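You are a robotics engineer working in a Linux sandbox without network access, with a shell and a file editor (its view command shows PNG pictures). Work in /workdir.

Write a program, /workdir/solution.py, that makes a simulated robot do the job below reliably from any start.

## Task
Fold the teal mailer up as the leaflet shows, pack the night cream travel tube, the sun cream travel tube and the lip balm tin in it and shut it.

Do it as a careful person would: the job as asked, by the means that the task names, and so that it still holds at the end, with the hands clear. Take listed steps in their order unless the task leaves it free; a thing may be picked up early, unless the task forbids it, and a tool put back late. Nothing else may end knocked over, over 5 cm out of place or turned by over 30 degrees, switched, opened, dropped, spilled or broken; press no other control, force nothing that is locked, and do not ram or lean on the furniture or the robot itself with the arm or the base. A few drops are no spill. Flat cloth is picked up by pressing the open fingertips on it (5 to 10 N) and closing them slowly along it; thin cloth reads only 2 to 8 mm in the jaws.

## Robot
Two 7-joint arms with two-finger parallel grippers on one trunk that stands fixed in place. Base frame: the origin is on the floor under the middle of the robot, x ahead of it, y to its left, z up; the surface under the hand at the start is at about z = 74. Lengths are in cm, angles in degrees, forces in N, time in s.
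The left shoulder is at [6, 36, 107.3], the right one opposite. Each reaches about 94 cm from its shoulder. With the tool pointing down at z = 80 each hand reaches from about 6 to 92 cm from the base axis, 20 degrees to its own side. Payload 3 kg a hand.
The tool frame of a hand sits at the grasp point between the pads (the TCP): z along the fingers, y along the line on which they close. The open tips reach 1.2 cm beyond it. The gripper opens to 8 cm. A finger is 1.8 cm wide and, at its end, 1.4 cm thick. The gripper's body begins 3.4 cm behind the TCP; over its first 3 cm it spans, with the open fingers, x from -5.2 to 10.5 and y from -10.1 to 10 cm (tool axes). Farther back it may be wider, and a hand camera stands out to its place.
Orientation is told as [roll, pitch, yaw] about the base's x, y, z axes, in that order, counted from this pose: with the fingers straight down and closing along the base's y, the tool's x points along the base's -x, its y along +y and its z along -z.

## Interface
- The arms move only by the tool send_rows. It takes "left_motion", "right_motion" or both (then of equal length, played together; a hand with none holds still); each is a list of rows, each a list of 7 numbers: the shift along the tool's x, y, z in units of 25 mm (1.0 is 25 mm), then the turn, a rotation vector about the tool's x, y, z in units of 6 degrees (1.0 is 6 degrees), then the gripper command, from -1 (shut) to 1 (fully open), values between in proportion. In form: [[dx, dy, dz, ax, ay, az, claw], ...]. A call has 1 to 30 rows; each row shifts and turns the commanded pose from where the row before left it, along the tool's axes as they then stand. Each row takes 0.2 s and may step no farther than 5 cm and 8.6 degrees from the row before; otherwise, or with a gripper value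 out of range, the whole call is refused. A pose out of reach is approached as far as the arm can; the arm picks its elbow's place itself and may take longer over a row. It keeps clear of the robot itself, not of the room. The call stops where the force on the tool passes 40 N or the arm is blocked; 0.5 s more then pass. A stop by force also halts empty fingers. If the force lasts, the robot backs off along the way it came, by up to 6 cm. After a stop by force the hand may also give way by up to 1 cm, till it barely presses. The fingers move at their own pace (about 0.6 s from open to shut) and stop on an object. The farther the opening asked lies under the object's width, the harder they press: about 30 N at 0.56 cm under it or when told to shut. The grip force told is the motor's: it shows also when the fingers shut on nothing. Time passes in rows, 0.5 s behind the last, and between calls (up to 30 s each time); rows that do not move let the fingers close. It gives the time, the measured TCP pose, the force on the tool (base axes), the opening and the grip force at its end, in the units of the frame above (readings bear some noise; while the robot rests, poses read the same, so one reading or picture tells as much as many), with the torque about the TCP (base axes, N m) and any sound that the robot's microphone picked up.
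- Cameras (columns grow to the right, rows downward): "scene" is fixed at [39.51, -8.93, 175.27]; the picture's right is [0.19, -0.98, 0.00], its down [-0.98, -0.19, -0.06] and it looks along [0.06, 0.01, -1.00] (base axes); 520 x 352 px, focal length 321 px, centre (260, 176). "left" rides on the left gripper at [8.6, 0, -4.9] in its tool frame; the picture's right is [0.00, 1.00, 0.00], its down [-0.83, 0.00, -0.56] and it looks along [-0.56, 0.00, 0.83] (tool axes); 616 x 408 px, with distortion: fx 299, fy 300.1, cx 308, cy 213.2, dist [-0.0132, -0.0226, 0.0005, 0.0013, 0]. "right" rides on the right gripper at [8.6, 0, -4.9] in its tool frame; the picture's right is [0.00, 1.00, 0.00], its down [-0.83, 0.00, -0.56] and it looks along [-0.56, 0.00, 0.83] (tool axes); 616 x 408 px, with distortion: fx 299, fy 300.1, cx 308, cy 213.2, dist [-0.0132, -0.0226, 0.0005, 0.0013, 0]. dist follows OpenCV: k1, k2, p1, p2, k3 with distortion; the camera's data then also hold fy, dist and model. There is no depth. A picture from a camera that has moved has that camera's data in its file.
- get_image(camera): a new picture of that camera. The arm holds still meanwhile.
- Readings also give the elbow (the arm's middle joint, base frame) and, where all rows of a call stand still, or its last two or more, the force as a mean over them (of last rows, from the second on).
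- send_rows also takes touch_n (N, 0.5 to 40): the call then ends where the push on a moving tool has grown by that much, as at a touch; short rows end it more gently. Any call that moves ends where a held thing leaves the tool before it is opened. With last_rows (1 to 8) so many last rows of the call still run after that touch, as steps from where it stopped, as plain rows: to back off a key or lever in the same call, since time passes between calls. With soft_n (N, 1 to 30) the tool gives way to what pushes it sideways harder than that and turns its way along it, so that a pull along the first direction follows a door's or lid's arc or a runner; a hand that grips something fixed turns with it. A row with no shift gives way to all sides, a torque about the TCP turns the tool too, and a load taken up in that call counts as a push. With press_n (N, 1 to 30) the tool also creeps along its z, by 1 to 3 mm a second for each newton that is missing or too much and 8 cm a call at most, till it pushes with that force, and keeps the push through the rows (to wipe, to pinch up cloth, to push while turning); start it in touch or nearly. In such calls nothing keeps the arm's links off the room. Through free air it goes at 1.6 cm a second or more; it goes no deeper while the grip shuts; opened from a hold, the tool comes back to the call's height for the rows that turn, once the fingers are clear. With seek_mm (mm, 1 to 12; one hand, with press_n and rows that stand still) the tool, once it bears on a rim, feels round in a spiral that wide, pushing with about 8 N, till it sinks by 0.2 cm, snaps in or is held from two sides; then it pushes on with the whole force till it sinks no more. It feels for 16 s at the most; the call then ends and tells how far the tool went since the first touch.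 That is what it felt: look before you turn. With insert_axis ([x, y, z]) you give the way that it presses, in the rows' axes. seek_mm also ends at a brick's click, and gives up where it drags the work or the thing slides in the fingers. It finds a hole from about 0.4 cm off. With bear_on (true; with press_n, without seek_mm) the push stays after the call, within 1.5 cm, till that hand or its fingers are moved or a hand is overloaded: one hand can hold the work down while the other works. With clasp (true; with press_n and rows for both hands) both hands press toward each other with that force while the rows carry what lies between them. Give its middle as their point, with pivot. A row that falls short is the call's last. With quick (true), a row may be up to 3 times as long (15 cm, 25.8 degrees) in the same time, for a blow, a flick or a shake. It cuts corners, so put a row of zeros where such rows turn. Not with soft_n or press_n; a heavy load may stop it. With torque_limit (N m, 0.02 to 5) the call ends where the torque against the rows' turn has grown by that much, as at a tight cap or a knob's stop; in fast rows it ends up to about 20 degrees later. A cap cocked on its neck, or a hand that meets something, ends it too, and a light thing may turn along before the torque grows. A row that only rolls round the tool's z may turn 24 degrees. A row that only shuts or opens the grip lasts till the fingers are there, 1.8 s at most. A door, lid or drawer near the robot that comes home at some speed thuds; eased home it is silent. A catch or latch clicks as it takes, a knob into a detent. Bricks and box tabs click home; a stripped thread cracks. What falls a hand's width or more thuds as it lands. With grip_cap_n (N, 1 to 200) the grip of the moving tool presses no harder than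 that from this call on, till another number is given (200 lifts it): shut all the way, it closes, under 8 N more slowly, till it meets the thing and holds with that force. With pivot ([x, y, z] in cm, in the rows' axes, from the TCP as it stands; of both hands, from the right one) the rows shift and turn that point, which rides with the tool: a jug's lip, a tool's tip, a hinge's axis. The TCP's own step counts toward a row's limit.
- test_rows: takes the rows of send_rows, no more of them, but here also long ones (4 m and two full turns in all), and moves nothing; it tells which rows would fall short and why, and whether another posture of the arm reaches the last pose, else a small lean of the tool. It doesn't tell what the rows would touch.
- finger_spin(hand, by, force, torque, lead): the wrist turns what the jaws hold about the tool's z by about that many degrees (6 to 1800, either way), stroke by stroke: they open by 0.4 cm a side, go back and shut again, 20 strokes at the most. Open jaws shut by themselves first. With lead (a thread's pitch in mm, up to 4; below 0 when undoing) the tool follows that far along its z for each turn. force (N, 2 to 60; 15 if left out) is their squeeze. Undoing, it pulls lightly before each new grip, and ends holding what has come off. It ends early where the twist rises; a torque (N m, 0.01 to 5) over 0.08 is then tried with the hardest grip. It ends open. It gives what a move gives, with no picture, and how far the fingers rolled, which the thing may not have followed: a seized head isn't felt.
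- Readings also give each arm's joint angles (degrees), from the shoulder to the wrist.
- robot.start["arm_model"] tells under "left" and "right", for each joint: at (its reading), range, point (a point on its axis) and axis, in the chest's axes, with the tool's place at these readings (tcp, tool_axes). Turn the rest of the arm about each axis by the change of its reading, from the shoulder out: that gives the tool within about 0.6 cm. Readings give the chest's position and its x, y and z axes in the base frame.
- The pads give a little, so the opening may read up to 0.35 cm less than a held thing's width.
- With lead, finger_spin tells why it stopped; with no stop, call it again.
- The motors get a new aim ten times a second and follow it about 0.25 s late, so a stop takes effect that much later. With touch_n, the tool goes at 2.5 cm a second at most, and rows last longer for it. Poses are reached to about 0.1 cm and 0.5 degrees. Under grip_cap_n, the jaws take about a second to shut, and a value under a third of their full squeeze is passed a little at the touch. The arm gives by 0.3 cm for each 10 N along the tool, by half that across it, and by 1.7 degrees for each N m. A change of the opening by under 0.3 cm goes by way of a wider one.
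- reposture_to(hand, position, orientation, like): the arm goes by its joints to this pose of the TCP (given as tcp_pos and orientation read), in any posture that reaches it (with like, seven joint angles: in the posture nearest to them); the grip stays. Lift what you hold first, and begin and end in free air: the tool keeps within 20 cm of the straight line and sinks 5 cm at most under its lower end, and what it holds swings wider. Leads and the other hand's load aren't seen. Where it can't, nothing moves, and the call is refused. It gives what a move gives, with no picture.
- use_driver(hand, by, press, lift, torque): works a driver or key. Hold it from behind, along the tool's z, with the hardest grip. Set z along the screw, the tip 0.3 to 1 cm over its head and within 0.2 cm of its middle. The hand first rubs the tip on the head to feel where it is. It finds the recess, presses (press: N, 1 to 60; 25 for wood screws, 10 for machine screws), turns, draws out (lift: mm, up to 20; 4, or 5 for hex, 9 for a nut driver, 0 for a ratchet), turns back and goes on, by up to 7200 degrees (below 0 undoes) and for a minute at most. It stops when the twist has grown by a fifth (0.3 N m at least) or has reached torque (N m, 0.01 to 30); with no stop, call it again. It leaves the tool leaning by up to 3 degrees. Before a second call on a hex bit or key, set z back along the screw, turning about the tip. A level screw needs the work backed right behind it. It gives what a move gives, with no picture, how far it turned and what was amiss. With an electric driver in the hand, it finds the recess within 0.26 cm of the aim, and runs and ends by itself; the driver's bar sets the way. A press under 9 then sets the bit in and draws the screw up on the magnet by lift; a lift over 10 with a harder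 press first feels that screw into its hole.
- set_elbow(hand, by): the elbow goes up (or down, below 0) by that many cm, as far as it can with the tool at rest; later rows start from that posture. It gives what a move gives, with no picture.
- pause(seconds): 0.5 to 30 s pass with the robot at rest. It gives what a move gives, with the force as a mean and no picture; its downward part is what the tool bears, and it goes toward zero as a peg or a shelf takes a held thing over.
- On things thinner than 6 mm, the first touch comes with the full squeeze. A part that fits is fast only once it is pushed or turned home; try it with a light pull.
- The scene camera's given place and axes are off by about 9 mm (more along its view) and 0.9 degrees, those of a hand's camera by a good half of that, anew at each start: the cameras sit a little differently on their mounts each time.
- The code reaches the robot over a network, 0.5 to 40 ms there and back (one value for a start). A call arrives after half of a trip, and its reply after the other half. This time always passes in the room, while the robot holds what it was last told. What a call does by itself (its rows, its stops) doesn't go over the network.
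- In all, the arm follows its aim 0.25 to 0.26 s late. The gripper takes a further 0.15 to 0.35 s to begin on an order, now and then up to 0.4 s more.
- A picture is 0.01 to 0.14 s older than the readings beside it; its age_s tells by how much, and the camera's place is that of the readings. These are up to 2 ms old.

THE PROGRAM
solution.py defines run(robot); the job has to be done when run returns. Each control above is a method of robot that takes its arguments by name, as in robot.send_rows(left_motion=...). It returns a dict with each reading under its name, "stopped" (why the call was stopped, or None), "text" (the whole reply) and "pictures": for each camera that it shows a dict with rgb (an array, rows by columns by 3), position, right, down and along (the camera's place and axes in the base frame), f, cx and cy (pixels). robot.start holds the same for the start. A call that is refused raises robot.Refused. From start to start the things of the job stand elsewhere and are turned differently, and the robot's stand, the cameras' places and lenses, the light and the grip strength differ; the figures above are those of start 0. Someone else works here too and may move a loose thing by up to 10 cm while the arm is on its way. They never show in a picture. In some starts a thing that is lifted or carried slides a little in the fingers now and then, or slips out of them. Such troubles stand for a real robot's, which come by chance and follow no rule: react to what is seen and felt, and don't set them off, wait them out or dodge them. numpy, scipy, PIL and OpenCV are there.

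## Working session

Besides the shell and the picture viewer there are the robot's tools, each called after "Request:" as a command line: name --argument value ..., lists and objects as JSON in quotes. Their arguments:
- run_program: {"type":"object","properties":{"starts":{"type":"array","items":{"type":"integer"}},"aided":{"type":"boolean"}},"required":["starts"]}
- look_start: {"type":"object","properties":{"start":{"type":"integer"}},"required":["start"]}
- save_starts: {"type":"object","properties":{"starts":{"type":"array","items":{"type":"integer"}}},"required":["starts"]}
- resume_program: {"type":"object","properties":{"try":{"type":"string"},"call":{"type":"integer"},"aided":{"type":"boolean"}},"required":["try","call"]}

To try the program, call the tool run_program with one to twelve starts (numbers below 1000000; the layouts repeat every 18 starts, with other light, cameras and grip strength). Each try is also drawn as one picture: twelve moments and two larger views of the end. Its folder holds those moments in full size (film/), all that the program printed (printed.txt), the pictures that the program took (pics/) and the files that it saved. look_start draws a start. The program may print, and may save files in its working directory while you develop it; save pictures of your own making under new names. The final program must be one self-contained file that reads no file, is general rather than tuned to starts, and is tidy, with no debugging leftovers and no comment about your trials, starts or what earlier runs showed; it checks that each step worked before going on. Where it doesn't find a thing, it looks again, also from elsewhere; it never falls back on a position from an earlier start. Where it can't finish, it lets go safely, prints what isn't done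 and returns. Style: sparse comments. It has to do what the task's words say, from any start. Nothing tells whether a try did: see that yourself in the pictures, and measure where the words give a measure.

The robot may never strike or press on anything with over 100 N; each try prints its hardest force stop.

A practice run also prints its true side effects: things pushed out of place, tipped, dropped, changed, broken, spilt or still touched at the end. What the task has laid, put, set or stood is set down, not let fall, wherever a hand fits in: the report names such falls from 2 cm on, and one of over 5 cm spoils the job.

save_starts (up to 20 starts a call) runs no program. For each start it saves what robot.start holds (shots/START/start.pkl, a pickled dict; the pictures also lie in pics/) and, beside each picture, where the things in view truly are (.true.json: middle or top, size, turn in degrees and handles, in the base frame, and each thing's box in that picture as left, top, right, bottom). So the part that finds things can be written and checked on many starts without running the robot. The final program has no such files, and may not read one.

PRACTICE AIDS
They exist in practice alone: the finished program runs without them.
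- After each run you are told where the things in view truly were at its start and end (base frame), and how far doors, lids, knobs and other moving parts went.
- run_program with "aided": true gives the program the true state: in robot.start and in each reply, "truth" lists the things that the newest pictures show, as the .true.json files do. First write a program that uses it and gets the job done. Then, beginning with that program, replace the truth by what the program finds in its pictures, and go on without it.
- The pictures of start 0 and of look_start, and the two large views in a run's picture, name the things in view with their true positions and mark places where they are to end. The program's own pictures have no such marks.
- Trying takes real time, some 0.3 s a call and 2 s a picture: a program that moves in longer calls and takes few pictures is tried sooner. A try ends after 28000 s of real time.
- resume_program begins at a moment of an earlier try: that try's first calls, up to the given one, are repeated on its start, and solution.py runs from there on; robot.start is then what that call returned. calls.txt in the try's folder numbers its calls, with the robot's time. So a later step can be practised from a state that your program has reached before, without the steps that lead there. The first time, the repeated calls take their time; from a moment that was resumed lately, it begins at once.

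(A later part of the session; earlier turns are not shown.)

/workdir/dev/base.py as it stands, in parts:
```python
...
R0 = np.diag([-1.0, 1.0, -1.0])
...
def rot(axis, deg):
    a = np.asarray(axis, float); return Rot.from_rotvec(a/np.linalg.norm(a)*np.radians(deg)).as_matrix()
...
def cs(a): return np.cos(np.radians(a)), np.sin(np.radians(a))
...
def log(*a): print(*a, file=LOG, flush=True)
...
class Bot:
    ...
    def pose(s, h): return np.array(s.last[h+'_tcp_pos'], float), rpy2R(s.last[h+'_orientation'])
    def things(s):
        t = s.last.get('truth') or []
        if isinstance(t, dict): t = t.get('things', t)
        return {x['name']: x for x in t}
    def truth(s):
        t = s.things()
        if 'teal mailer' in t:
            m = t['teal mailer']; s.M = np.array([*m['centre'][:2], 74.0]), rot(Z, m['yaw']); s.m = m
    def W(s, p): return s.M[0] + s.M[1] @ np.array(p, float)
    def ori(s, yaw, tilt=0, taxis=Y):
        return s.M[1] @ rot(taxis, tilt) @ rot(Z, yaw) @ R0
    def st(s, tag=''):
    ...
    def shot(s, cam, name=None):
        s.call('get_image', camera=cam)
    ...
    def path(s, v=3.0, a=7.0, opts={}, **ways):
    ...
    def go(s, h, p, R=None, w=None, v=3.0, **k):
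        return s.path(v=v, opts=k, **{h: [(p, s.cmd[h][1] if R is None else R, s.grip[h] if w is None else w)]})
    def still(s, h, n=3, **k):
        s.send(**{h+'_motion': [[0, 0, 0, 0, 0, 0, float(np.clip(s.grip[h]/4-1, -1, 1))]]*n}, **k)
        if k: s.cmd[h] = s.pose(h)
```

View /workdir/start0/pics/000_scene.png

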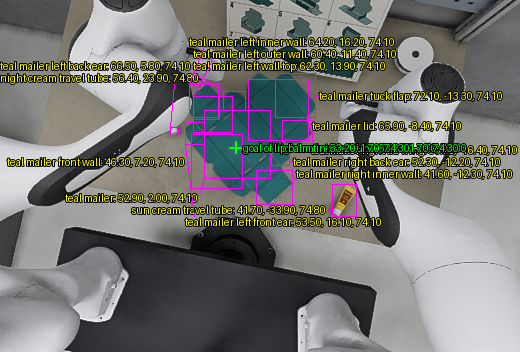

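```bash
cd /workdir; ls pics runs shots/12 shots/12/pics; python3 -c "
import json,glob
d=json.load(open(sorted(glob.glob('shots/12/pics/*scene*.true.json'))[0]))
for t in d['things']: print(json.dumps(t)[:420])
"
```

```text
pics:
all0.png
all1.png
m.png
r020.png
r022.png

runs:
002_start0
003_start1
004_start1
005_start1
006_start1
007_start12
008_start12
009_start12
010_start12
011_start12
012_start12
013_start12

shots/12:
pics
start.pkl

shots/12/pics:
000_left.json
000_left.png
000_left.true.json
000_right.json
000_right.png
000_right.true.json
000_scene.json
000_scene.png
000_scene.true.json
{"name": "teal mailer", "centre": [55.5, -6.1, 74.1], "size": [18.6, 11.3, 0.3], "yaw": -40.0, "tilt": 0, "foot_top_z": [74.0, 74.3], "box": [230, 168, 301, 219]}
{"name": "night cream travel tube", "centre": [56.7, 30.5, 74.8], "size": [3.8, 2.5, 10.0], "yaw": -50.0, "tilt": 98, "foot_top_z": [72.9, 76.7], "box": [149, 280, 204, 310]}
{"name": "teal mailer inside", "top": [55.8, -5.8, 74.3], "size": [14.2, 8.6], "yaw": -40.0}
{"name": "sun cream travel tube", "centre": [59.4, -28.4, 74.8], "size": [3.8, 2.5, 10.0], "yaw": -99.0, "tilt": 98, "foot_top_z": [72.9, 76.7], "box": [265, 142, 299, 154]}
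{"name": "lip balm tin", "centre": [58.0, -37.9, 74.9], "size": [4.4, 4.4, 1.8], "yaw": -2.0, "tilt": 0, "foot_top_z": [74.0, 75.8], "box": [291, 128, 305, 140]}
{"name": "teal mailer left back ear", "centre": [52.1, 7.6, 74.1], "handles": [[50.3, 8.5, 74.1]], "moves": "turns", "axis": [0.65, 0.76, 0.0], "pivot": [54.1, 6.1, 74.1], "now": 0.0, "shut_open": [90.0, 0.0], "box": [237, 219, 266, 238]}
{"name": "teal mailer left lid wing", "centre": [58.5, 13.2, 74.1], "handles": [[57.9, 15.3, 74.1]], "moves": "turns", "axis": [0.65, 0.76, 0.0], "pivot": [59.9, 11.7, 74.1], "now": 0.0, "shut_open": [90.0, 0.0], "box": [192, 223, 234, 248]}
{"name": "teal mailer left inner wall", "centre": [41.6, 5.6, 74.1], "handles": [[40.1, 6.9, 74.1]], "moves": "turns", "axis": [0.65, 0.76, 0.0], "pivot": [43.7, 3.9, 74.1], "now": 0.0, "shut_open": [90.0, 0.0], "box": [271, 223, 324, 252]}
{"name": "teal mailer left wall top", "centre": [43.9, 3.7, 74.1], "moves": "turns", "axis": [0.65, 0.76, 0.0], "pivot": [44.2, 3.4, 74.1], "now": 0.0, "shut_open": [90.0, 0.0], "box": [270, 221, 313, 236]}
{"name": "teal mailer right front ear", "centre": [58.9, -19.9, 74.1], "handles": [[60.7, -20.8, 74.1]], "moves": "turns", "axis": [-0.65, -0.76, 0.0], "pivot": [56.9, -18.4, 74.1], "now": -0.0, "shut_open": [90.0, 0.0], "box": [262, 157, 285, 169]}
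{"name": "teal mailer left outer wall", "centre": [46.3, 1.7, 74.1], "moves": "turns", "axis": [0.65, 0.76, 0.0], "pivot": [48.4, -0.1, 74.1], "now": -0.0, "shut_open": [90.0, 0.0], "box": [258, 207, 313, 235]}
{"name": "teal mailer back wall", "centre": [60.9, 0.3, 74.1], "moves": "turns", "axis": [0.76, -0.65, 0.0], "pivot": [59.1, -1.8, 74.1], "now": -0.0, "shut_open": [90.0, 0.0], "box": [210, 178, 258, 226]}
{"name": "teal mailer lid", "centre": [66.3, 6.6, 74.1], "moves": "turns", "axis": [0.76, -0.65, 0.0], "pivot": [62.7, 2.4, 74.1], "now": -0.0, "shut_open": [90.0, 0.0], "box": [170, 185, 235, 237]}
{"name": "teal mailer left front ear", "centre": [41.4, -5.0, 74.1], "handles": [[40.2, -3.5, 74.1]], "moves": "turns", "axis": [0.65, 0.76, 0.0], "pivot": [43.2, -6.8, 74.1], "now": -0.0, "shut_open": [90.0, 0.0], "box": [301, 201, 325, 219]}
{"name": "teal mailer front wall", "centre": [50.1, -12.5, 74.1], "moves": "turns", "axis": [-0.76, 0.65, 0.0], "pivot": [51.8, -10.5, 74.1], "now": 0.0, "shut_open": [90.0, 0.0], "box": [269, 165, 319, 206]}
{"name": "teal mailer tuck flap", "centre": [71.3, 12.6, 74.1], "handles": [[72.4, 13.8, 74.1]], "moves": "turns", "axis": [0.76, -0.65, 0.0], "pivot": [69.8, 10.7, 74.1], "now": -0.0, "shut_open": [90.0, 0.0], "box": [153, 196, 188, 240]}
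```

View /workdir/pics/r022.png

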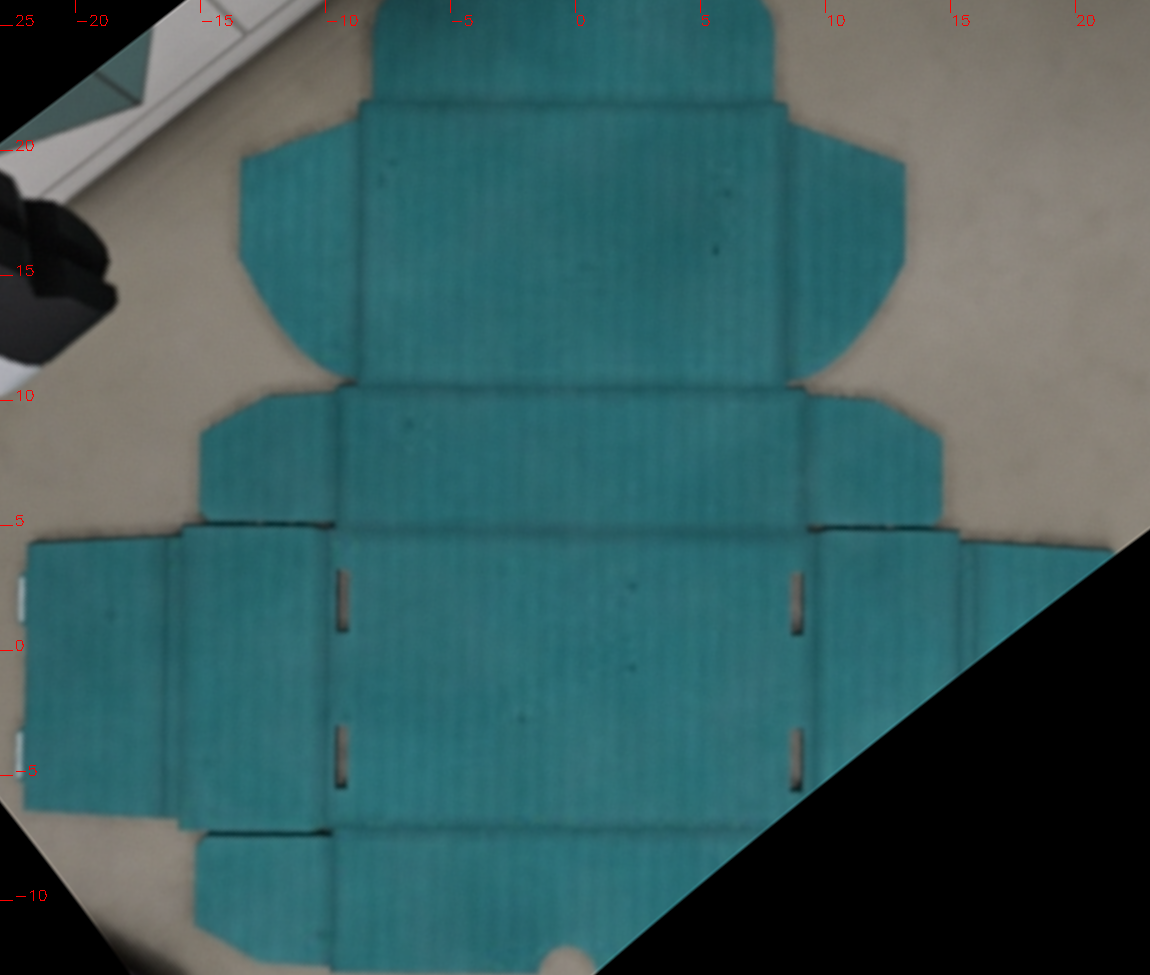

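```bash
cd /workdir; cat solution.py | sed -n '72,200p'; ls runs/00[2-6]*/pics | head -60
```

```text
                s.cmd[h] = pts[h][i:i+30][-1][:2]
                if s.last['stopped'] or 'press_n' in opts or 'soft_n' in opts or 'out of reach' in s.last['text']: s.cmd[h] = s.pose(h)
            if s.last['stopped']: break
        for h in ways: s.grip[h] = cur[h][2]
        return s.last
    def go(s, h, p, R=None, w=None, v=3.0, **k):
        return s.path(v=v, opts=k, **{h: [(p, s.cmd[h][1] if R is None else R, s.grip[h] if w is None else w)]})
    def still(s, h, n=3, **k):
        s.send(**{h+'_motion': [[0, 0, 0, 0, 0, 0, float(np.clip(s.grip[h]/4-1, -1, 1))]]*n}, **k)
        if k: s.cmd[h] = s.pose(h)
def run(robot):
    b = Bot(robot); h='right'
    box=np.array([[x,y,z] for x in(-5.2,10.5) for y in(-10.2,10.2) for z in(-3.4,-7)]+[[x,y,1.25] for x in(-1,1) for y in (-1.5,1.5)]+[[x,y,-22] for x in(-6,6) for y in (-6,6)])
    base=np.array([58,-32,0.])
    b.path(left=[([45,45,105],R0,8)],right=[([58,-30,95],R0,0)])
    b.go('left',[50,30,100],rot(Z,-90)@rot(Y,-50)@R0)
    b.go(h,[55,2,100],R0); b.shot('left')
    b.go(h,[55,2,100],rot(Z,90)@R0); b.shot('left')
    b.go('left',[45,45,105],R0)
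    b.go(h,[56,-5,95],R0)
    for ax,t in [(Y,0),(Y,8),(Y,20),(Y,-8),(Y,-20),(Y,-27),(Y,-35),(Y,-45),(Y,45),(Y,55),(Y,65),(Y,75),(X,8),(X,20),(X,28),(X,36),(X,50),(X,-20),(X,-28),(X,-36),(X,-50)]:
        yaw=0 if (ax is Y and t<0) else 180 if ax is Y else (90 if t<0 else -90)
        if ax is Y and t>0: yaw=-70
        if ax is X: yaw=0 if t>0 else 170
        R=rot(Z,yaw)@rot(ax,t)@R0
        top=74.3-(box@R.T)[:,2].min()+0.6
        p=np.array([58,-3,top+6]); cy=R2rpy(b.cmd[h][1])[2]
        if abs(cy-yaw)>60: b.path(right=[(p,rot(Z,y)@R0) for y in np.linspace(cy,yaw,5)])
        b.path(right=[(p,R),([58,-3,top],R)])
        b.go(h,[58,-3,top-8],v=0.07,touch_n=2.5)
        p,Rm=b.pose(h); n=Rm.T@-Z
        log('n',np.round(n,3),'support %.2f'%(p[2]-74.3),'torque',b.last[h+'_ft_torque'],str(b.last['stopped'])[30:110])
        b.go(h,p+[0,0,6])
runs/002_start0/pics:
000_left.json
000_left.png
000_right.json
000_right.png
000_scene.json
000_scene.png
004_right.json
004_right.png
006_right.json
006_right.png
008_right.json
008_right.png
011_right.json
011_right.png
013_right.json
013_right.png
015_right.json
015_right.png
017_right.json
017_right.png
020_right.json
020_right.png
022_right.json
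022_right.png

runs/003_start1/pics:
000_left.json
000_left.png
000_right.json
000_right.png
000_scene.json
000_scene.png
002_scene.json
002_scene.png
003_left.json
003_left.png
004_right.json
004_right.png

runs/004_start1/pics:
000_left.json
000_left.png
000_right.json
000_right.png
000_scene.json
000_scene.png
002_scene.json
002_scene.png
003_left.json
003_left.png
004_right.json
004_right.png
012_left.json
012_left.png
032_left.json
032_left.png
033_scene.json
033_scene.png
```

```bash
cd /workdir; python3 - <<'E'
import json,glob
for k in range(18):
    for f in sorted(glob.glob(f'shots/{k}/pics/*scene*.true.json')):
        d=json.load(open(f)); print(k,[t['size'] for t in d['things'] if t['name'] in('teal mailer',)], sorted(set(t['name'] for t in d['things'] if 'mailer' not in t['name']))[:6]) if k%4==0 else None
E
cat > dev/t.py <<'E'
def run(robot):
    b = Bot(robot); h='right'; b.show=['right']
    b.path(left=[([50,35,100],rot(Z,-90)@R0,8)],right=[(b.W([0,0,10]),b.ori(90),8)])
    b.go(h,b.W([0,0,2.0])); b.still(h,5,press_n=6); b.st('press')
    p,R=b.pose(h)
    b.path(v=1.5,a=5,opts=dict(press_n=6),right=[(p,rot(Z,40)@R)]); b.shot('scene'); b.st('rot40')
    p,R=b.pose(h)
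    b.path(v=1.5,a=5,opts=dict(press_n=6),right=[(p+[0,-5,0],R)]); b.shot('scene'); b.st('slide')
    p,R=b.pose(h)
    b.path(v=1.5,a=5,opts=dict(press_n=2),right=[(p,rot(Z,-20)@R)]); b.shot('scene'); b.st('rot-20 2N')
    p,R=b.pose(h)
    b.path(v=1.5,a=5,opts=dict(press_n=12),right=[(p,rot(Z,20)@R)]); b.shot('scene'); b.st('rot+20 12N')
E
cat dev/base.py dev/t.py > solution.py
```

```text
0 [[18.6, 11.3, 0.3]] ['lip balm tin', 'night cream travel tube', 'sun cream travel tube']
4 [[18.6, 11.3, 0.3]] ['lip balm tin', 'night cream travel tube', 'sun cream travel tube']
8 [[18.6, 11.3, 0.3]] ['lip balm tin', 'night cream travel tube', 'sun cream travel tube']
12 [[18.6, 11.3, 0.3]] ['lip balm tin', 'night cream travel tube', 'sun cream travel tube']
16 [[18.6, 11.3, 0.3]] ['lip balm tin', 'night cream travel tube', 'sun cream travel tube']
```

Request:
run_program --starts '[12]' --aided true

```text
start 12: the program ran to its end; ended at 12 s after 11 calls; force stops 0; side effects: gift box is still touched; picture: runs/014_start12/film.png
truly, at the start (base frame, cm): teal mailer middle [55.5, -6.1, 74.1], turned -40.0 degrees; night cream travel tube middle [56.7, 30.5, 74.8], turned -50.0 degrees; teal mailer inside top [55.8, -5.8, 74.3], turned -40.0 degrees; sun cream travel tube middle [59.4, -28.4, 74.8], turned -99.0 degrees; lip balm tin middle [58.0, -37.9, 74.9], turned -2.0 degrees; teal mailer left back ear middle [52.1, 7.6, 74.1], turned to 0.0 degrees (shut 90.0, open 0.0); teal mailer left lid wing middle [58.5, 13.2, 74.1], turned to 0.0 degrees (shut 90.0, open 0.0); teal mailer left inner wall middle [41.6, 5.6, 74.1], turned to 0.0 degrees (shut 90.0, open 0.0); teal mailer left wall top middle [43.9, 3.7, 74.1], turned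 to 0.0 degrees (shut 90.0, open 0.0); teal mailer right front ear middle [58.9, -19.9, 74.1], turned to -0.0 degrees (shut 90.0, open 0.0); teal mailer left outer wall middle [46.3, 1.7, 74.1], turned to -0.0 degrees (shut 90.0, open 0.0); teal mailer back wall middle [60.9, 0.3, 74.1], turned to -0.0 degrees (shut 90.0, open 0.0); teal mailer lid middle [66.3, 6.6, 74.1], turned to -0.0 degrees (shut 90.0, open 0.0); teal mailer left front ear middle [41.4, -5.0, 74.1], turned to -0.0 degrees (shut 90.0, open 0.0); teal mailer front wall middle [50.1, -12.5, 74.1], turned to 0.0 degrees (shut 90.0, open 0.0); teal mailer tuck flap middle [71.3, 12.6, 74.1], turned to -0.0 degrees (shut 90.0, open 0.0)
truly, at the end (base frame, cm): teal mailer middle [55.7, -8.9, 74.1], turned -35.0 degrees; night cream travel tube middle [56.7, 30.5, 74.8], turned -50.0 degrees; teal mailer inside top [55.9, -8.6, 74.3], turned -35.0 degrees; sun cream travel tube middle [59.4, -28.4, 74.8], turned -99.0 degrees; lip balm tin middle [58.0, -37.9, 74.9], turned -2.0 degrees; teal mailer front wall middle [50.9, -15.8, 74.2], turned to 0.1 degrees (shut 90.0, open 0.0); teal mailer back wall middle [60.5, -2.0, 74.1], turned to 0.0 degrees (shut 90.0, open 0.0); teal mailer right outer wall middle [65.6, -15.8, 74.2], turned to 0.0 degrees (shut 90.0, open 0.0); teal mailer right front ear middle [60.4, -22.2, 74.2], turned to 0.0 degrees (shut 90.0, open 0.0); teal mailer left outer wall middle [45.7, -2.0, 74.2], turned to 0.1 degrees (shut 90.0, open 0.0); teal mailer left front ear middle [41.5, -9.2, 74.2], turned to 0.1 degrees (shut 90.0, open 0.0); teal mailer right wall top middle [68.1, -17.6, 74.2], turned to -0.0 degrees (shut 90.0, open 0.0); teal mailer right back ear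 middle [69.8, -8.7, 74.2], turned to 0.0 degrees (shut 90.0, open 0.0); teal mailer left back ear middle [50.9, 4.4, 74.2], turned to 0.0 degrees (shut 90.0, open 0.0); teal mailer left wall top middle [43.2, -0.2, 74.2], turned to -0.0 degrees (shut 90.0, open 0.0); teal mailer right inner wall middle [70.6, -19.3, 74.2], turned to -0.0 degrees (shut 90.0, open 0.0)
truly, parts that move: teal mailer left back ear turns from 90 (shut) to 0 (open) degrees: 0 at the start, 0 to 0 on the way, 0 at the end; teal mailer left lid wing turns from 90 (shut) to 0 (open) degrees: 0 at the start, 0 to 0 on the way, 0 at the end; teal mailer left inner wall turns from 90 (shut) to 0 (open) degrees: 0 at the start, 0 to 0 on the way, 0 at the end; teal mailer left wall top turns from 90 (shut) to 0 (open) degrees: 0 at the start, 0 to 0 on the way, -0 at the end; teal mailer right front ear turns from 90 (shut) to 0 (open) degrees: -0 at the start, -0 to -0 on the way, 0 at the end; teal mailer left outer wall turns from 90 (shut) to 0 (open) degrees: -0 at the start, -0 to 0.1 on the way, 0.1 at the end; teal mailer back wall turns from 90 (shut) to 0 (open) degrees: -0 at the start, -0 to -0 on the way, 0 at the end; teal mailer lid turns from 90 (shut) to 0 (open) degrees: -0 at the start, -0 to -0 on the way, 0 at the end
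```

```bash
cd /workdir; dev/l 250
```

```text
/workdir/runs/014_start12/
[3] press t=5.8 r:[-0.04  0.    1.53] f[-1.1 -2.7  6.8] w7.99 M[55.5, -6.1, 74.1],-40,0 
[5] rot40 t=7.9 r:[-0.11  0.02  1.52] f[-1.1 -0.5  6.4] w7.99 M[55.6, -6.4, 74.1],-37,0 
[7] slide t=9.2 r:[ 3.13 -3.82  1.53] f[-1.2  1.9  5.8] w7.99 M[55.7, -8.5, 74.1],-36,0 
[9] rot-20 2N t=10.6 r:[ 3.16 -3.89  1.53] f[ 0.3  0.5 -0.7] w7.99 M[55.7, -8.7, 74.1],-37,0 
[11] rot+20 12N t=11.9 r:[ 3.1  -3.62  1.51] f[-3.   1.  13.2] w7.98 M[55.7, -8.9, 74.1],-35,0 
```

```bash
cd /workdir
python3 - <<'E'
import json,glob
for k in range(18):
    T={}
    for f in sorted(glob.glob(f'shots/{k}/pics/*.true.json')):
        for t in json.load(open(f))['things']: T[t['name']]=t
    print(k,*[f"{n.split()[0]}:{T[n]['centre'][:2]},{T[n]['yaw']:.0f}" if n in T else '-' for n in ('teal mailer','night cream travel tube','sun cream travel tube','lip balm tin')])
E
```

```text
0 teal:[52.9, 2.0],-128 night:[56.4, 23.9],-63 sun:[41.7, -33.9],-112 lip:[53.5, -37.7],155
1 teal:[56.3, -0.6],-65 night:[54.1, 43.3],-71 sun:[52.2, -22.8],-128 lip:[74.7, -15.5],-20
2 teal:[56.7, -0.3],-131 night:[56.6, 28.2],-70 sun:[51.0, -27.1],-108 lip:[76.7, -36.7],120
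3 teal:[56.0, -6.2],-8 night:[53.3, 35.4],-70 sun:[50.7, -24.9],-126 lip:[45.1, -36.6],125
4 teal:[62.6, 11.5],-155 night:[62.4, 37.7],-51 sun:[48.6, -18.4],-77 lip:[60.3, -28.6],-171
5 teal:[70.4, 3.2],89 night:[55.3, 28.0],-99 sun:[64.5, -24.9],-94 lip:[58.6, -17.8],167
6 teal:[52.6, 17.1],157 night:[47.0, 39.4],-109 sun:[51.7, -14.6],-123 lip:[40.2, -14.0],-132
7 teal:[57.3, 7.3],102 night:[56.6, 35.1],-114 sun:[56.6, -19.4],-101 lip:[44.3, -14.9],7
8 teal:[62.6, 17.6],166 night:[54.5, 35.0],-84 sun:[53.5, -25.0],-98 lip:[71.3, -32.4],-177
9 teal:[53.3, 2.2],-68 night:[66.6, 26.1],-108 sun:[61.2, -31.1],-68 lip:[64.9, -21.7],-180
10 teal:[52.9, -13.6],-13 night:[59.5, 15.6],-112 sun:[48.1, -29.6],-81 lip:[63.2, -42.8],177
11 teal:[59.4, -3.1],35 night:[66.4, 30.7],-110 sun:[52.1, -34.6],-108 lip:[76.5, -19.4],-125
12 teal:[55.5, -6.1],-40 night:[56.7, 30.5],-50 sun:[59.4, -28.4],-99 lip:[58.0, -37.9],-2
13 teal:[62.6, 5.1],-13 night:[51.4, 37.2],-84 sun:[50.7, -17.5],-82 lip:[67.4, -21.0],-5
14 teal:[61.5, -6.7],47 night:[70.6, 33.6],-106 sun:[70.1, -22.7],-88 lip:[62.2, -37.3],-138
15 teal:[57.1, -15.5],0 night:[54.8, 29.0],-119 sun:[58.4, -36.7],-87 lip:[77.8, -37.0],-126
16 teal:[55.7, 9.1],140 night:[52.9, 38.4],-88 sun:[45.4, -22.9],-73 lip:[48.3, -36.2],135
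17 teal:[67.4, 6.3],70 night:[52.3, 33.8],-76 sun:[48.8, -27.1],-89 lip:[60.2, -28.1],-25
```

```bash
cd /workdir; cat >> dev/base.py <<'E'
LEAD = np.array([-0.88, 0, 1.23]); TIP = np.array([0, 0, 1.23])
def lean(out, deg=0, roll=0):
    out = np.array(out, float); out /= np.linalg.norm(out)
    return rot(np.cross(Z, out), deg) @ np.column_stack([out, np.cross(-Z, out), -Z]) @ rot(X, roll)
def _at(s, p, R, pt=LEAD, w=None):
    Rw = s.M[1] @ R; q = s.W(p) - Rw @ np.array(pt, float)
    return (q, Rw) if w is None else (q, Rw, w)
def _loc(s, h, pt=LEAD):
    p, R = s.pose(h); return s.M[1].T @ (p + R @ np.array(pt, float) - s.M[0])
def _hold(s, h, p, R, w, n=14, pt=TIP, drop=0.0):
    p = np.array(p, float)
    s.path(**{h: [s.at(p+[0,0,10], R, pt, w), s.at(p+[0,0,0.4+drop], R, pt, w)]})
    s.still(h, 5, press_n=n, bear_on=True, insert_axis=[float(x) for x in R.T @ -Z])
def _move(s, name, h, to):
    t = s.things()[name]; p = np.array([*t['centre'][:2], 75.6]); R = rot(Z, t['yaw']+90 if 'tube' in name else 0) @ R0
    s.path(**{h: [(p+[0,0,12], R, 7), (p, R, 7)]}); s.grip[h] = 0; s.still(h, 5)
    q = np.array([*to, 75.7]); s.path(**{h: [(p+[0,0,1.5], R), (q+[0,0,1.5], R), (q, R)]}); s.grip[h] = 7; s.still(h, 3); s.go(h, q+[0,0,15])
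Bot.at = _at; Bot.loc = _loc; Bot.hold = _hold; Bot.move = _move
E
cat > dev/t.py <<'E'
def scoop(b,h,out,edge,hinge,N,lift,lat=0):
    out=np.array(out,float); side=np.cross(Z,out)*lat
    P=lambda u,z: out*u+side+Z*z
    b.path(**{h:[b.at(P(edge+.6,10),lean(out),w=0),b.at(P(edge+.6,.5),lean(out))]})
    b.still(h,4,press_n=2); z0=b.loc(h)[2]; b.st('table %.2f'%z0)
    b.path(**{h:[b.at(P(edge+.5,z0+.04),lean(out))]})
    b.still(h,6,press_n=N,insert_axis=[-1,0,0]); e=b.loc(h)@out; b.st('edge %.2f z %.2f'%(e,b.loc(h)[2]))
    L=e-hinge-N/67
    U=lambda z,dr=0: hinge+np.sqrt((L-dr)**2-z*z)
    b.path(v=.5,a=7,**{h:[b.at(P(U(lift*k/5),z0+.04+lift*k/5),lean(out,6*k)) for k in range(0,6)]}); b.st('lifted')
    A=LEAD+[0,1.3,0]; R=lean(out,30); pa=P(U(lift),z0+.04+lift)+R@[0,1.3,0]
    R2=lean(out,30,-16)
    log('other corner drop',(R2@[0,-2.6,0])[2])
    b.path(a=6,**{h:[b.at(pa,R2,A)]}); b.st('rolled')
    b.path(v=.25,**{h:[b.at(pa-out*.5,R2,A),b.at(P(U(lift,.9),lift),R)]}); b.st('in')
    return L
def arc(b,h,out,hinge,r,angs,leans,lat=0,v=1.5):
    out=np.array(out,float); side=np.cross(Z,out)*lat
    b.path(v=v,**{h:[b.at(out*(hinge+r*cs(a)[0])+side+Z*(.15+r*cs(a)[1]),lean(out,l)) for a,l in zip(angs,leans)]})
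def run(robot):
    b = Bot(robot); b.show=['left']
    b.move('sun cream travel tube','right',[52,-50])
    b.path(left=[([50,35,100],rot(Z,-90)@R0,0)],right=[([50,-45,100],rot(Z,90)@R0,8)]); b.shot('scene'); b.truth()
    b.hold('right',[0,-8.3,.3],lean(-Y,30),8,14,pt=[.88,0,1.23]); b.st('hold')
    scoop(b,'left',Y,27,-5.65,4,2.0)
    for a0,a1 in((5,20),(20,40),(40,60),(60,75)):
        A=np.linspace(a0,a1,6); arc(b,'left',Y,-5.65,31.2,A,[30]*6,v=2); b.st('arc %d'%a1)
    b.shot('scene')
    A=np.linspace(75,20,10); arc(b,'left',Y,-5.65,31.2,A,[30]*10,v=3); b.st('back')
    b.go('left',b.cmd['left'][0]+[0,6,0]); b.st('free')
    b.go('right',b.cmd['right'][0]+[0,-3,8]); b.shot('scene'); b.st('released')
E
cat dev/base.py dev/t.py > solution.py
```

```text
(no output)
```

Request:
run_program --starts '[15]' --aided true

```text
start 15: the program ran to its end; ended at 45 s after 25 calls; force stops 0; side effects: none; picture: runs/015_start15/film.png
truly, at the start (base frame, cm): teal mailer middle [57.1, -15.5, 74.1], turned 0.0 degrees; night cream travel tube middle [54.8, 29.0, 74.8], turned -119.0 degrees; teal mailer inside top [57.0, -15.1, 74.3], turned 0.0 degrees; sun cream travel tube middle [58.4, -36.7, 74.8], turned -87.0 degrees; lip balm tin middle [77.8, -37.0, 74.9], turned -126.0 degrees; teal mailer tuck flap middle [56.9, 9.1, 74.1], turned to -0.0 degrees (shut 90.0, open 0.0); teal mailer lid middle [56.9, 1.2, 74.1], turned to -0.0 degrees (shut 90.0, open 0.0); teal mailer left lid wing middle [46.7, 1.2, 74.1], turned to 0.0 degrees (shut 90.0, open 0.0); teal mailer front wall middle [57.1, -23.8, 74.1], turned to 0.0 degrees (shut 90.0, open 0.0); teal mailer left front ear middle [45.6, -23.8, 74.1], turned to -0.0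 degrees (shut 90.0, open 0.0); teal mailer right lid wing middle [67.1, 1.4, 74.1], turned to 0.0 degrees (shut 90.0, open 0.0); teal mailer back wall middle [57.0, -7.0, 74.1], turned to -0.0 degrees (shut 90.0, open 0.0); teal mailer left back ear middle [45.5, -7.3, 74.1], turned to 0.0 degrees (shut 90.0, open 0.0); teal mailer right front ear middle [68.6, -23.6, 74.1], turned to -0.0 degrees (shut 90.0, open 0.0); teal mailer left outer wall middle [45.0, -15.6, 74.1], turned to -0.0 degrees (shut 90.0, open 0.0); teal mailer left wall top middle [41.9, -15.6, 74.1], turned to -0.0 degrees (shut 90.0, open 0.0)
truly, at the end (base frame, cm): teal mailer middle [57.1, -15.7, 74.2], turned 1.0 degrees; night cream travel tube middle [54.8, 29.0, 74.8], turned -119.0 degrees; teal mailer inside top [57.1, -15.3, 74.3], turned 1.0 degrees; sun cream travel tube middle [52.0, -50.1, 74.8], turned -88.0 degrees; lip balm tin middle [77.8, -37.0, 74.9], turned -126.0 degrees; teal mailer front wall middle [57.2, -24.1, 74.2], turned to 0.0 degrees (shut 90.0, open 0.0); teal mailer tuck flap middle [56.8, 8.8, 74.2], turned to 0.7 degrees (shut 90.0, open 0.0); teal mailer left front ear middle [45.7, -24.1, 74.2], turned to 0.0 degrees (shut 90.0, open 0.0); teal mailer right front ear middle [68.7, -23.8, 74.2], turned to 0.0 degrees (shut 90.0, open 0.0); teal mailer lid middle [56.9, 0.9, 74.2], turned to 0.3 degrees (shut 90.0, open 0.0); teal mailer left outer wall middle [45.0, -15.9, 74.2], turned to 0.0 degrees (shut 90.0, open 0.0); teal mailer right outer wall middle [69.2, -15.6, 74.2], turned to 0.0 degrees (shut 90.0, open 0.0); teal mailer right lid wing middle [67.1, 1.2, 74.2], turned to -0.0 degrees (shut 90.0, open 0.0); teal mailer left wall top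 middle [41.9, -15.9, 74.2], turned to -0.0 degrees (shut 90.0, open 0.0); teal mailer right wall top middle [72.3, -15.5, 74.2], turned to -0.0 degrees (shut 90.0, open 0.0); teal mailer left lid wing middle [46.7, 0.9, 74.2], turned to 0.0 degrees (shut 90.0, open 0.0)
truly, parts that move: teal mailer tuck flap turns from 90 (shut) to 0 (open) degrees: -0 at the start, -0 to 0.7 on the way, 0.7 at the end; teal mailer lid turns from 90 (shut) to 0 (open) degrees: -0 at the start, -0 to 0.3 on the way, 0.3 at the end; teal mailer left lid wing turns from 90 (shut) to 0 (open) degrees: 0 at the start, 0 to 0 on the way, 0 at the end; teal mailer front wall turns from 90 (shut) to 0 (open) degrees: 0 at the start, 0 to 0 on the way, 0 at the end; teal mailer left front ear turns from 90 (shut) to 0 (open) degrees: -0 at the start, -0 to -0 on the way, 0 at the end; teal mailer right lid wing turns from 90 (shut) to 0 (open) degrees: 0 at the start, 0 to 0 on the way, -0 at the end; teal mailer back wall turns from 90 (shut) to 0 (open) degrees: -0 at the start, -0.1 to -0 on the way, -0.1 at the end; teal mailer left back ear turns from 90 (shut) to 0 (open) degrees: 0 at the start, 0 to 0 on the way, -0 at the end
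```

```bash
cd /workdir; dev/l 250
```

```text
/workdir/runs/015_start15/
[9] hold t=17.8 l:[-7.2  50.42 26.05] f[ 0.1  0.1 -0.3] w0.0 M[57.1, -15.5, 74.1],0,0 
[11] table 0.16 t=22.4 l:[-0.06 28.51  1.39] f[-0.3  0.6  0.8] w0.0 M[57.1, -15.5, 74.1],0,0 
[13] edge 27.04 z 0.24 t=24.9 l:[ 0.09 27.92  1.47] f[0.3 3.9 0.7] w0.0 M[57.1, -15.5, 74.1],0,0 
[14] lifted t=26.8 l:[-0.09 27.98  2.84] f[-0.2 -0.3 -0.5] w0.0 M[57.1, -15.7, 74.2],1,0 T=1
other corner drop -0.6206432761606785
[15] rolled t=27.9 l:[-0.31 27.89  2.46] f[ 0.6 -1.4 -0.3] w0.0 M[57.1, -15.7, 74.2],1,0 T=1
[16] in t=29.4 l:[ 0.01 27.17  2.67] f[1.2 0.1 0.9] w0.0 M[57.1, -15.7, 74.2],1,0 T=1
[17] arc 20 t=31.2 l:[-0.06 24.85 11.53] f[-0.4  0.2  0. ] w0.0 M[57.1, -15.7, 74.2],1,0 T=1
[18] arc 40 t=33.9 l:[-0.18 19.42 20.87] f[-0.8  1.5  1.1] w0.0 M[57.1, -15.7, 74.2],1,0 
[19] arc 60 t=36.7 l:[-0.18 11.14 27.78] f[-0.2 -0.3 -0.3] w0.0 M[57.1, -15.7, 74.2],1,0 
[20] arc 75 t=38.4 l:[-0.25  3.55 30.89] f[-0.2 -0.4  0.7] w0.0 M[57.1, -15.7, 74.2],1,0 
[22] back t=42.8 l:[-0.11 24.69 11.41] f[0.2 0.  0.1] w0.0 M[57.1, -15.7, 74.2],1,0 T=1
[23] free t=43.7 l:[-0.01 30.7  11.43] f[ 0.5 -0.6  0.6] w0.0 M[57.1, -15.7, 74.2],1,0 T=1
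[25] released t=44.8 l:[ 0.01 30.71 11.42] f[ 0.3 -0.6  0.3] w0.0 M[57.1, -15.7, 74.2],1,0 T=1
```

```bash
cd /workdir; cat > dev/t.py <<'E'
def scoop(b,h,out,edge,hinge,N,lift,lat=0):
    out=np.array(out,float); side=np.cross(Z,out)*lat
    P=lambda u,z: out*u+side+Z*z
    b.path(**{h:[b.at(P(edge+.5,6),lean(out),w=0),b.at(P(edge+.5,.35),lean(out))]})
    b.still(h,7,press_n=4); z0=b.loc(h)[2]; b.st('table %.2f'%z0)
    b.path(**{h:[b.at(P(edge+.3,z0-.03),lean(out))]}); b.st('low %.2f'%b.loc(h)[2])
    L=edge-hinge; U=lambda z: hinge+.3+np.sqrt(L*L-z*z)
    pts=[b.at(P(edge+.3,z0-.03),lean(out))]*7
    pts+=[b.at(P(U(lift*k/7),z0+lift*k/7),lean(out,30*k/7)) for k in range(1,8)]
    A=LEAD+[0,1.3,0]; R=lean(out,30); pa=P(U(lift),z0+lift)+R@[0,1.3,0]
    pts+=[b.at(pa,lean(out,30,-6*k),A) for k in (1,2,3,3,3,3)]
    b.path(opts=dict(press_n=N,insert_axis=[-1,0,0]),**{h:pts}); b.st('scooped %s'%b.loc(h))
    p=b.loc(h,LEAD-[0,1.3,0]); p=P(p@out,p[2])
    b.path(v=.5,**{h:[b.at(p,R)]}); b.st('level %s'%b.loc(h))
def arc(b,h,out,hinge,r,angs,leans,lat=0,v=1.5):
    out=np.array(out,float); side=np.cross(Z,out)*lat
    b.path(v=v,**{h:[b.at(out*(hinge+r*cs(a)[0])+side+Z*(.15+r*cs(a)[1]),lean(out,l)) for a,l in zip(angs,leans)]})
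def run(robot):
    b = Bot(robot); b.show=['left']
    b.cmd['right']=(b.cmd['right'][0],b.cmd['right'][1]); b.shot('scene'); b.truth()
    scoop(b,'left',Y,27,-5.65,5,2.2)
    for a0,a1 in((6,20),(20,40),(40,60),(60,75)):
        A=np.linspace(a0,a1,6); arc(b,'left',Y,-5.65,31.2,A,[30]*6,v=2); b.st('arc %d'%a1)
    A=np.linspace(75,20,10); arc(b,'left',Y,-5.65,31.2,A,[30]*10,v=3); b.st('back')
    b.go('left',b.cmd['left'][0]+[0,6,0]); b.st('free')
    b.go('right',b.cmd['right'][0]+[0,-3,8]); b.shot('scene'); b.st('released')
E
cat dev/base.py dev/t.py > solution.py; head -12 runs/015_start15/calls.txt | cut -c1-100
```

```text
1 2.6 s send_rows
2 4.8 s send_rows
3 6.8 s send_rows
4 8.4 s send_rows
5 9.9 s send_rows
6 13.0 s send_rows
7 13.1 s get_image
8 16.2 s send_rows
9 17.8 s send_rows
10 21.1 s send_rows
11 22.4 s send_rows
12 23.2 s send_rows
```

Request:
resume_program --try "015_start15" --call 9 --aided true

```text
start 15: the program ran to its end; ended at 45 s after 14 calls; force stops 0; side effects: none; picture: runs/016_start15/film.png
truly, at the start (base frame, cm): teal mailer middle [57.1, -15.5, 74.1], turned 0.0 degrees; night cream travel tube middle [54.8, 29.0, 74.8], turned -119.0 degrees; teal mailer inside top [57.0, -15.1, 74.3], turned 0.0 degrees; sun cream travel tube middle [58.4, -36.7, 74.8], turned -87.0 degrees; lip balm tin middle [77.8, -37.0, 74.9], turned -126.0 degrees; teal mailer tuck flap middle [56.9, 9.1, 74.1], turned to -0.0 degrees (shut 90.0, open 0.0); teal mailer lid middle [56.9, 1.2, 74.1], turned to -0.0 degrees (shut 90.0, open 0.0); teal mailer left lid wing middle [46.7, 1.2, 74.1], turned to 0.0 degrees (shut 90.0, open 0.0); teal mailer front wall middle [57.1, -23.8, 74.1], turned to 0.0 degrees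 (shut 90.0, open 0.0); teal mailer left front ear middle [45.6, -23.8, 74.1], turned to -0.0 degrees (shut 90.0, open 0.0); teal mailer right lid wing middle [67.1, 1.4, 74.1], turned to 0.0 degrees (shut 90.0, open 0.0); teal mailer back wall middle [57.0, -7.0, 74.1], turned to -0.0 degrees (shut 90.0, open 0.0); teal mailer left back ear middle [45.5, -7.3, 74.1], turned to 0.0 degrees (shut 90.0, open 0.0); teal mailer right front ear middle [68.6, -23.6, 74.1], turned to -0.0 degrees (shut 90.0, open 0.0); teal mailer left outer wall middle [45.0, -15.6, 74.1], turned to -0.0 degrees (shut 90.0, open 0.0); teal mailer left wall top middle [41.9, -15.6, 74.1], turned to -0.0 degrees (shut 90.0, open 0.0)
truly, at the end (base frame, cm): teal mailer middle [57.2, -15.8, 74.2], turned 0.0 degrees; night cream travel tube middle [54.8, 29.0, 74.8], turned -119.0 degrees; teal mailer inside top [57.2, -15.4, 74.3], turned 0.0 degrees; sun cream travel tube middle [52.0, -50.1, 74.8], turned -88.0 degrees; lip balm tin middle [77.8, -37.0, 74.9], turned -126.0 degrees; teal mailer front wall middle [57.2, -24.2, 74.2], turned to 0.0 degrees (shut 90.0, open 0.0); teal mailer tuck flap middle [57.1, 8.7, 74.2], turned to 1.2 degrees (shut 90.0, open 0.0); teal mailer left front ear middle [45.7, -24.1, 74.2], turned to 0.0 degrees (shut 90.0, open 0.0); teal mailer right front ear middle [68.7, -24.0, 74.2], turned to 0.0 degrees (shut 90.0, open 0.0); teal mailer lid middle [57.1, 0.9, 74.1], turned to 0.1 degrees (shut 90.0, open 0.0); teal mailer left outer wall middle [45.1, -15.8, 74.2], turned to 0.0 degrees (shut 90.0, open 0.0); teal mailer right outer wall middle [69.3, -15.7, 74.2], turned to 0.0 degrees (shut 90.0, open 0.0); teal mailer left wall top middle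 [42.0, -15.9, 74.2], turned to -0.0 degrees (shut 90.0, open 0.0); teal mailer right wall top middle [72.4, -15.7, 74.2], turned to -0.0 degrees (shut 90.0, open 0.0); teal mailer right lid wing middle [67.3, 1.0, 74.1], turned to -0.0 degrees (shut 90.0, open 0.0); teal mailer left lid wing middle [46.9, 0.9, 74.2], turned to 0.0 degrees (shut 90.0, open 0.0)
truly, parts that move: teal mailer tuck flap turns from 90 (shut) to 0 (open) degrees: -0 at the start, -0 to 1.3 on the way, 1.2 at the end; teal mailer lid turns from 90 (shut) to 0 (open) degrees: -0 at the start, -0 to 0.1 on the way, 0.1 at the end; teal mailer left lid wing turns from 90 (shut) to 0 (open) degrees: 0 at the start, 0 to 0 on the way, 0 at the end; teal mailer front wall turns from 90 (shut) to 0 (open) degrees: 0 at the start, 0 to 0 on the way, 0 at the end; teal mailer left front ear turns from 90 (shut) to 0 (open) degrees: -0 at the start, -0 to -0 on the way, 0 at the end; teal mailer right lid wing turns from 90 (shut) to 0 (open) degrees: 0 at the start, 0 to 0 on the way, -0 at the end; teal mailer back wall turns from 90 (shut) to 0 (open) degrees: -0 at the start, -0.1 to -0 on the way, -0.1 at the end; teal mailer left back ear turns from 90 (shut) to 0 (open) degrees: 0 at the start, 0 to 0 on the way, 0 at the end
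```

```bash
cd /workdir; dev/l 250
```

```text
/workdir/runs/016_start15/
[3] table -0.00 t=22.7 l:[-0.06 28.42  1.23] f[-0.2 -0.1  2.9] w0.0 M[57.1, -15.5, 74.1],0,0 
[4] low -0.00 t=23.4 l:[-0.02 28.25  1.23] f[-1.3  3.7  3.3] w0.0 M[57.1, -15.5, 74.1],0,0 
[5] scooped [ 0.11 26.12  1.96] t=27.9 l:[-0.27 27.47  2.53] f[ 0.  -0.3 -0.5] w0.0 M[57.2, -15.8, 74.2],0,0 T=1
[6] level [-0.02 25.86  1.63] t=29.1 l:[-0.01 27.24  2.25] f[ 0.5 -0.4  0.3] w0.0 M[57.2, -15.8, 74.2],0,0 T=1
[7] arc 20 t=30.8 l:[ 0.08 25.06 11.46] f[ 1.3 -0.3 -0.4] w0.0 M[57.2, -15.8, 74.2],0,0 T=1
[8] arc 40 t=33.5 l:[-0.08 19.66 20.84] f[ 0.   0.3 -1.1] w0.0 M[57.2, -15.8, 74.2],0,0 
[9] arc 60 t=36.3 l:[ 0.03 11.31 27.77] f[ 0.4 -0.2 -0.6] w0.0 M[57.2, -15.8, 74.2],0,0 
[10] arc 75 t=38.2 l:[-0.14  3.8  30.89] f[ 0.8  0.4 -0.2] w0.0 M[57.2, -15.8, 74.2],0,0 
[11] back t=42.5 l:[ 0.05 25.03 11.49] f[-0.1 -0.4  0. ] w0.0 M[57.2, -15.8, 74.2],0,0 T=1
[12] free t=43.5 l:[ 0.   31.02 11.19] f[ 0.6  0.2 -0.1] w0.0 M[57.2, -15.8, 74.2],0,0 T=1
[14] released t=44.6 l:[ 0.04 31.02 11.16] f[-0.3 -0.1 -0.6] w0.0 M[57.2, -15.8, 74.2],0,0 T=1
```

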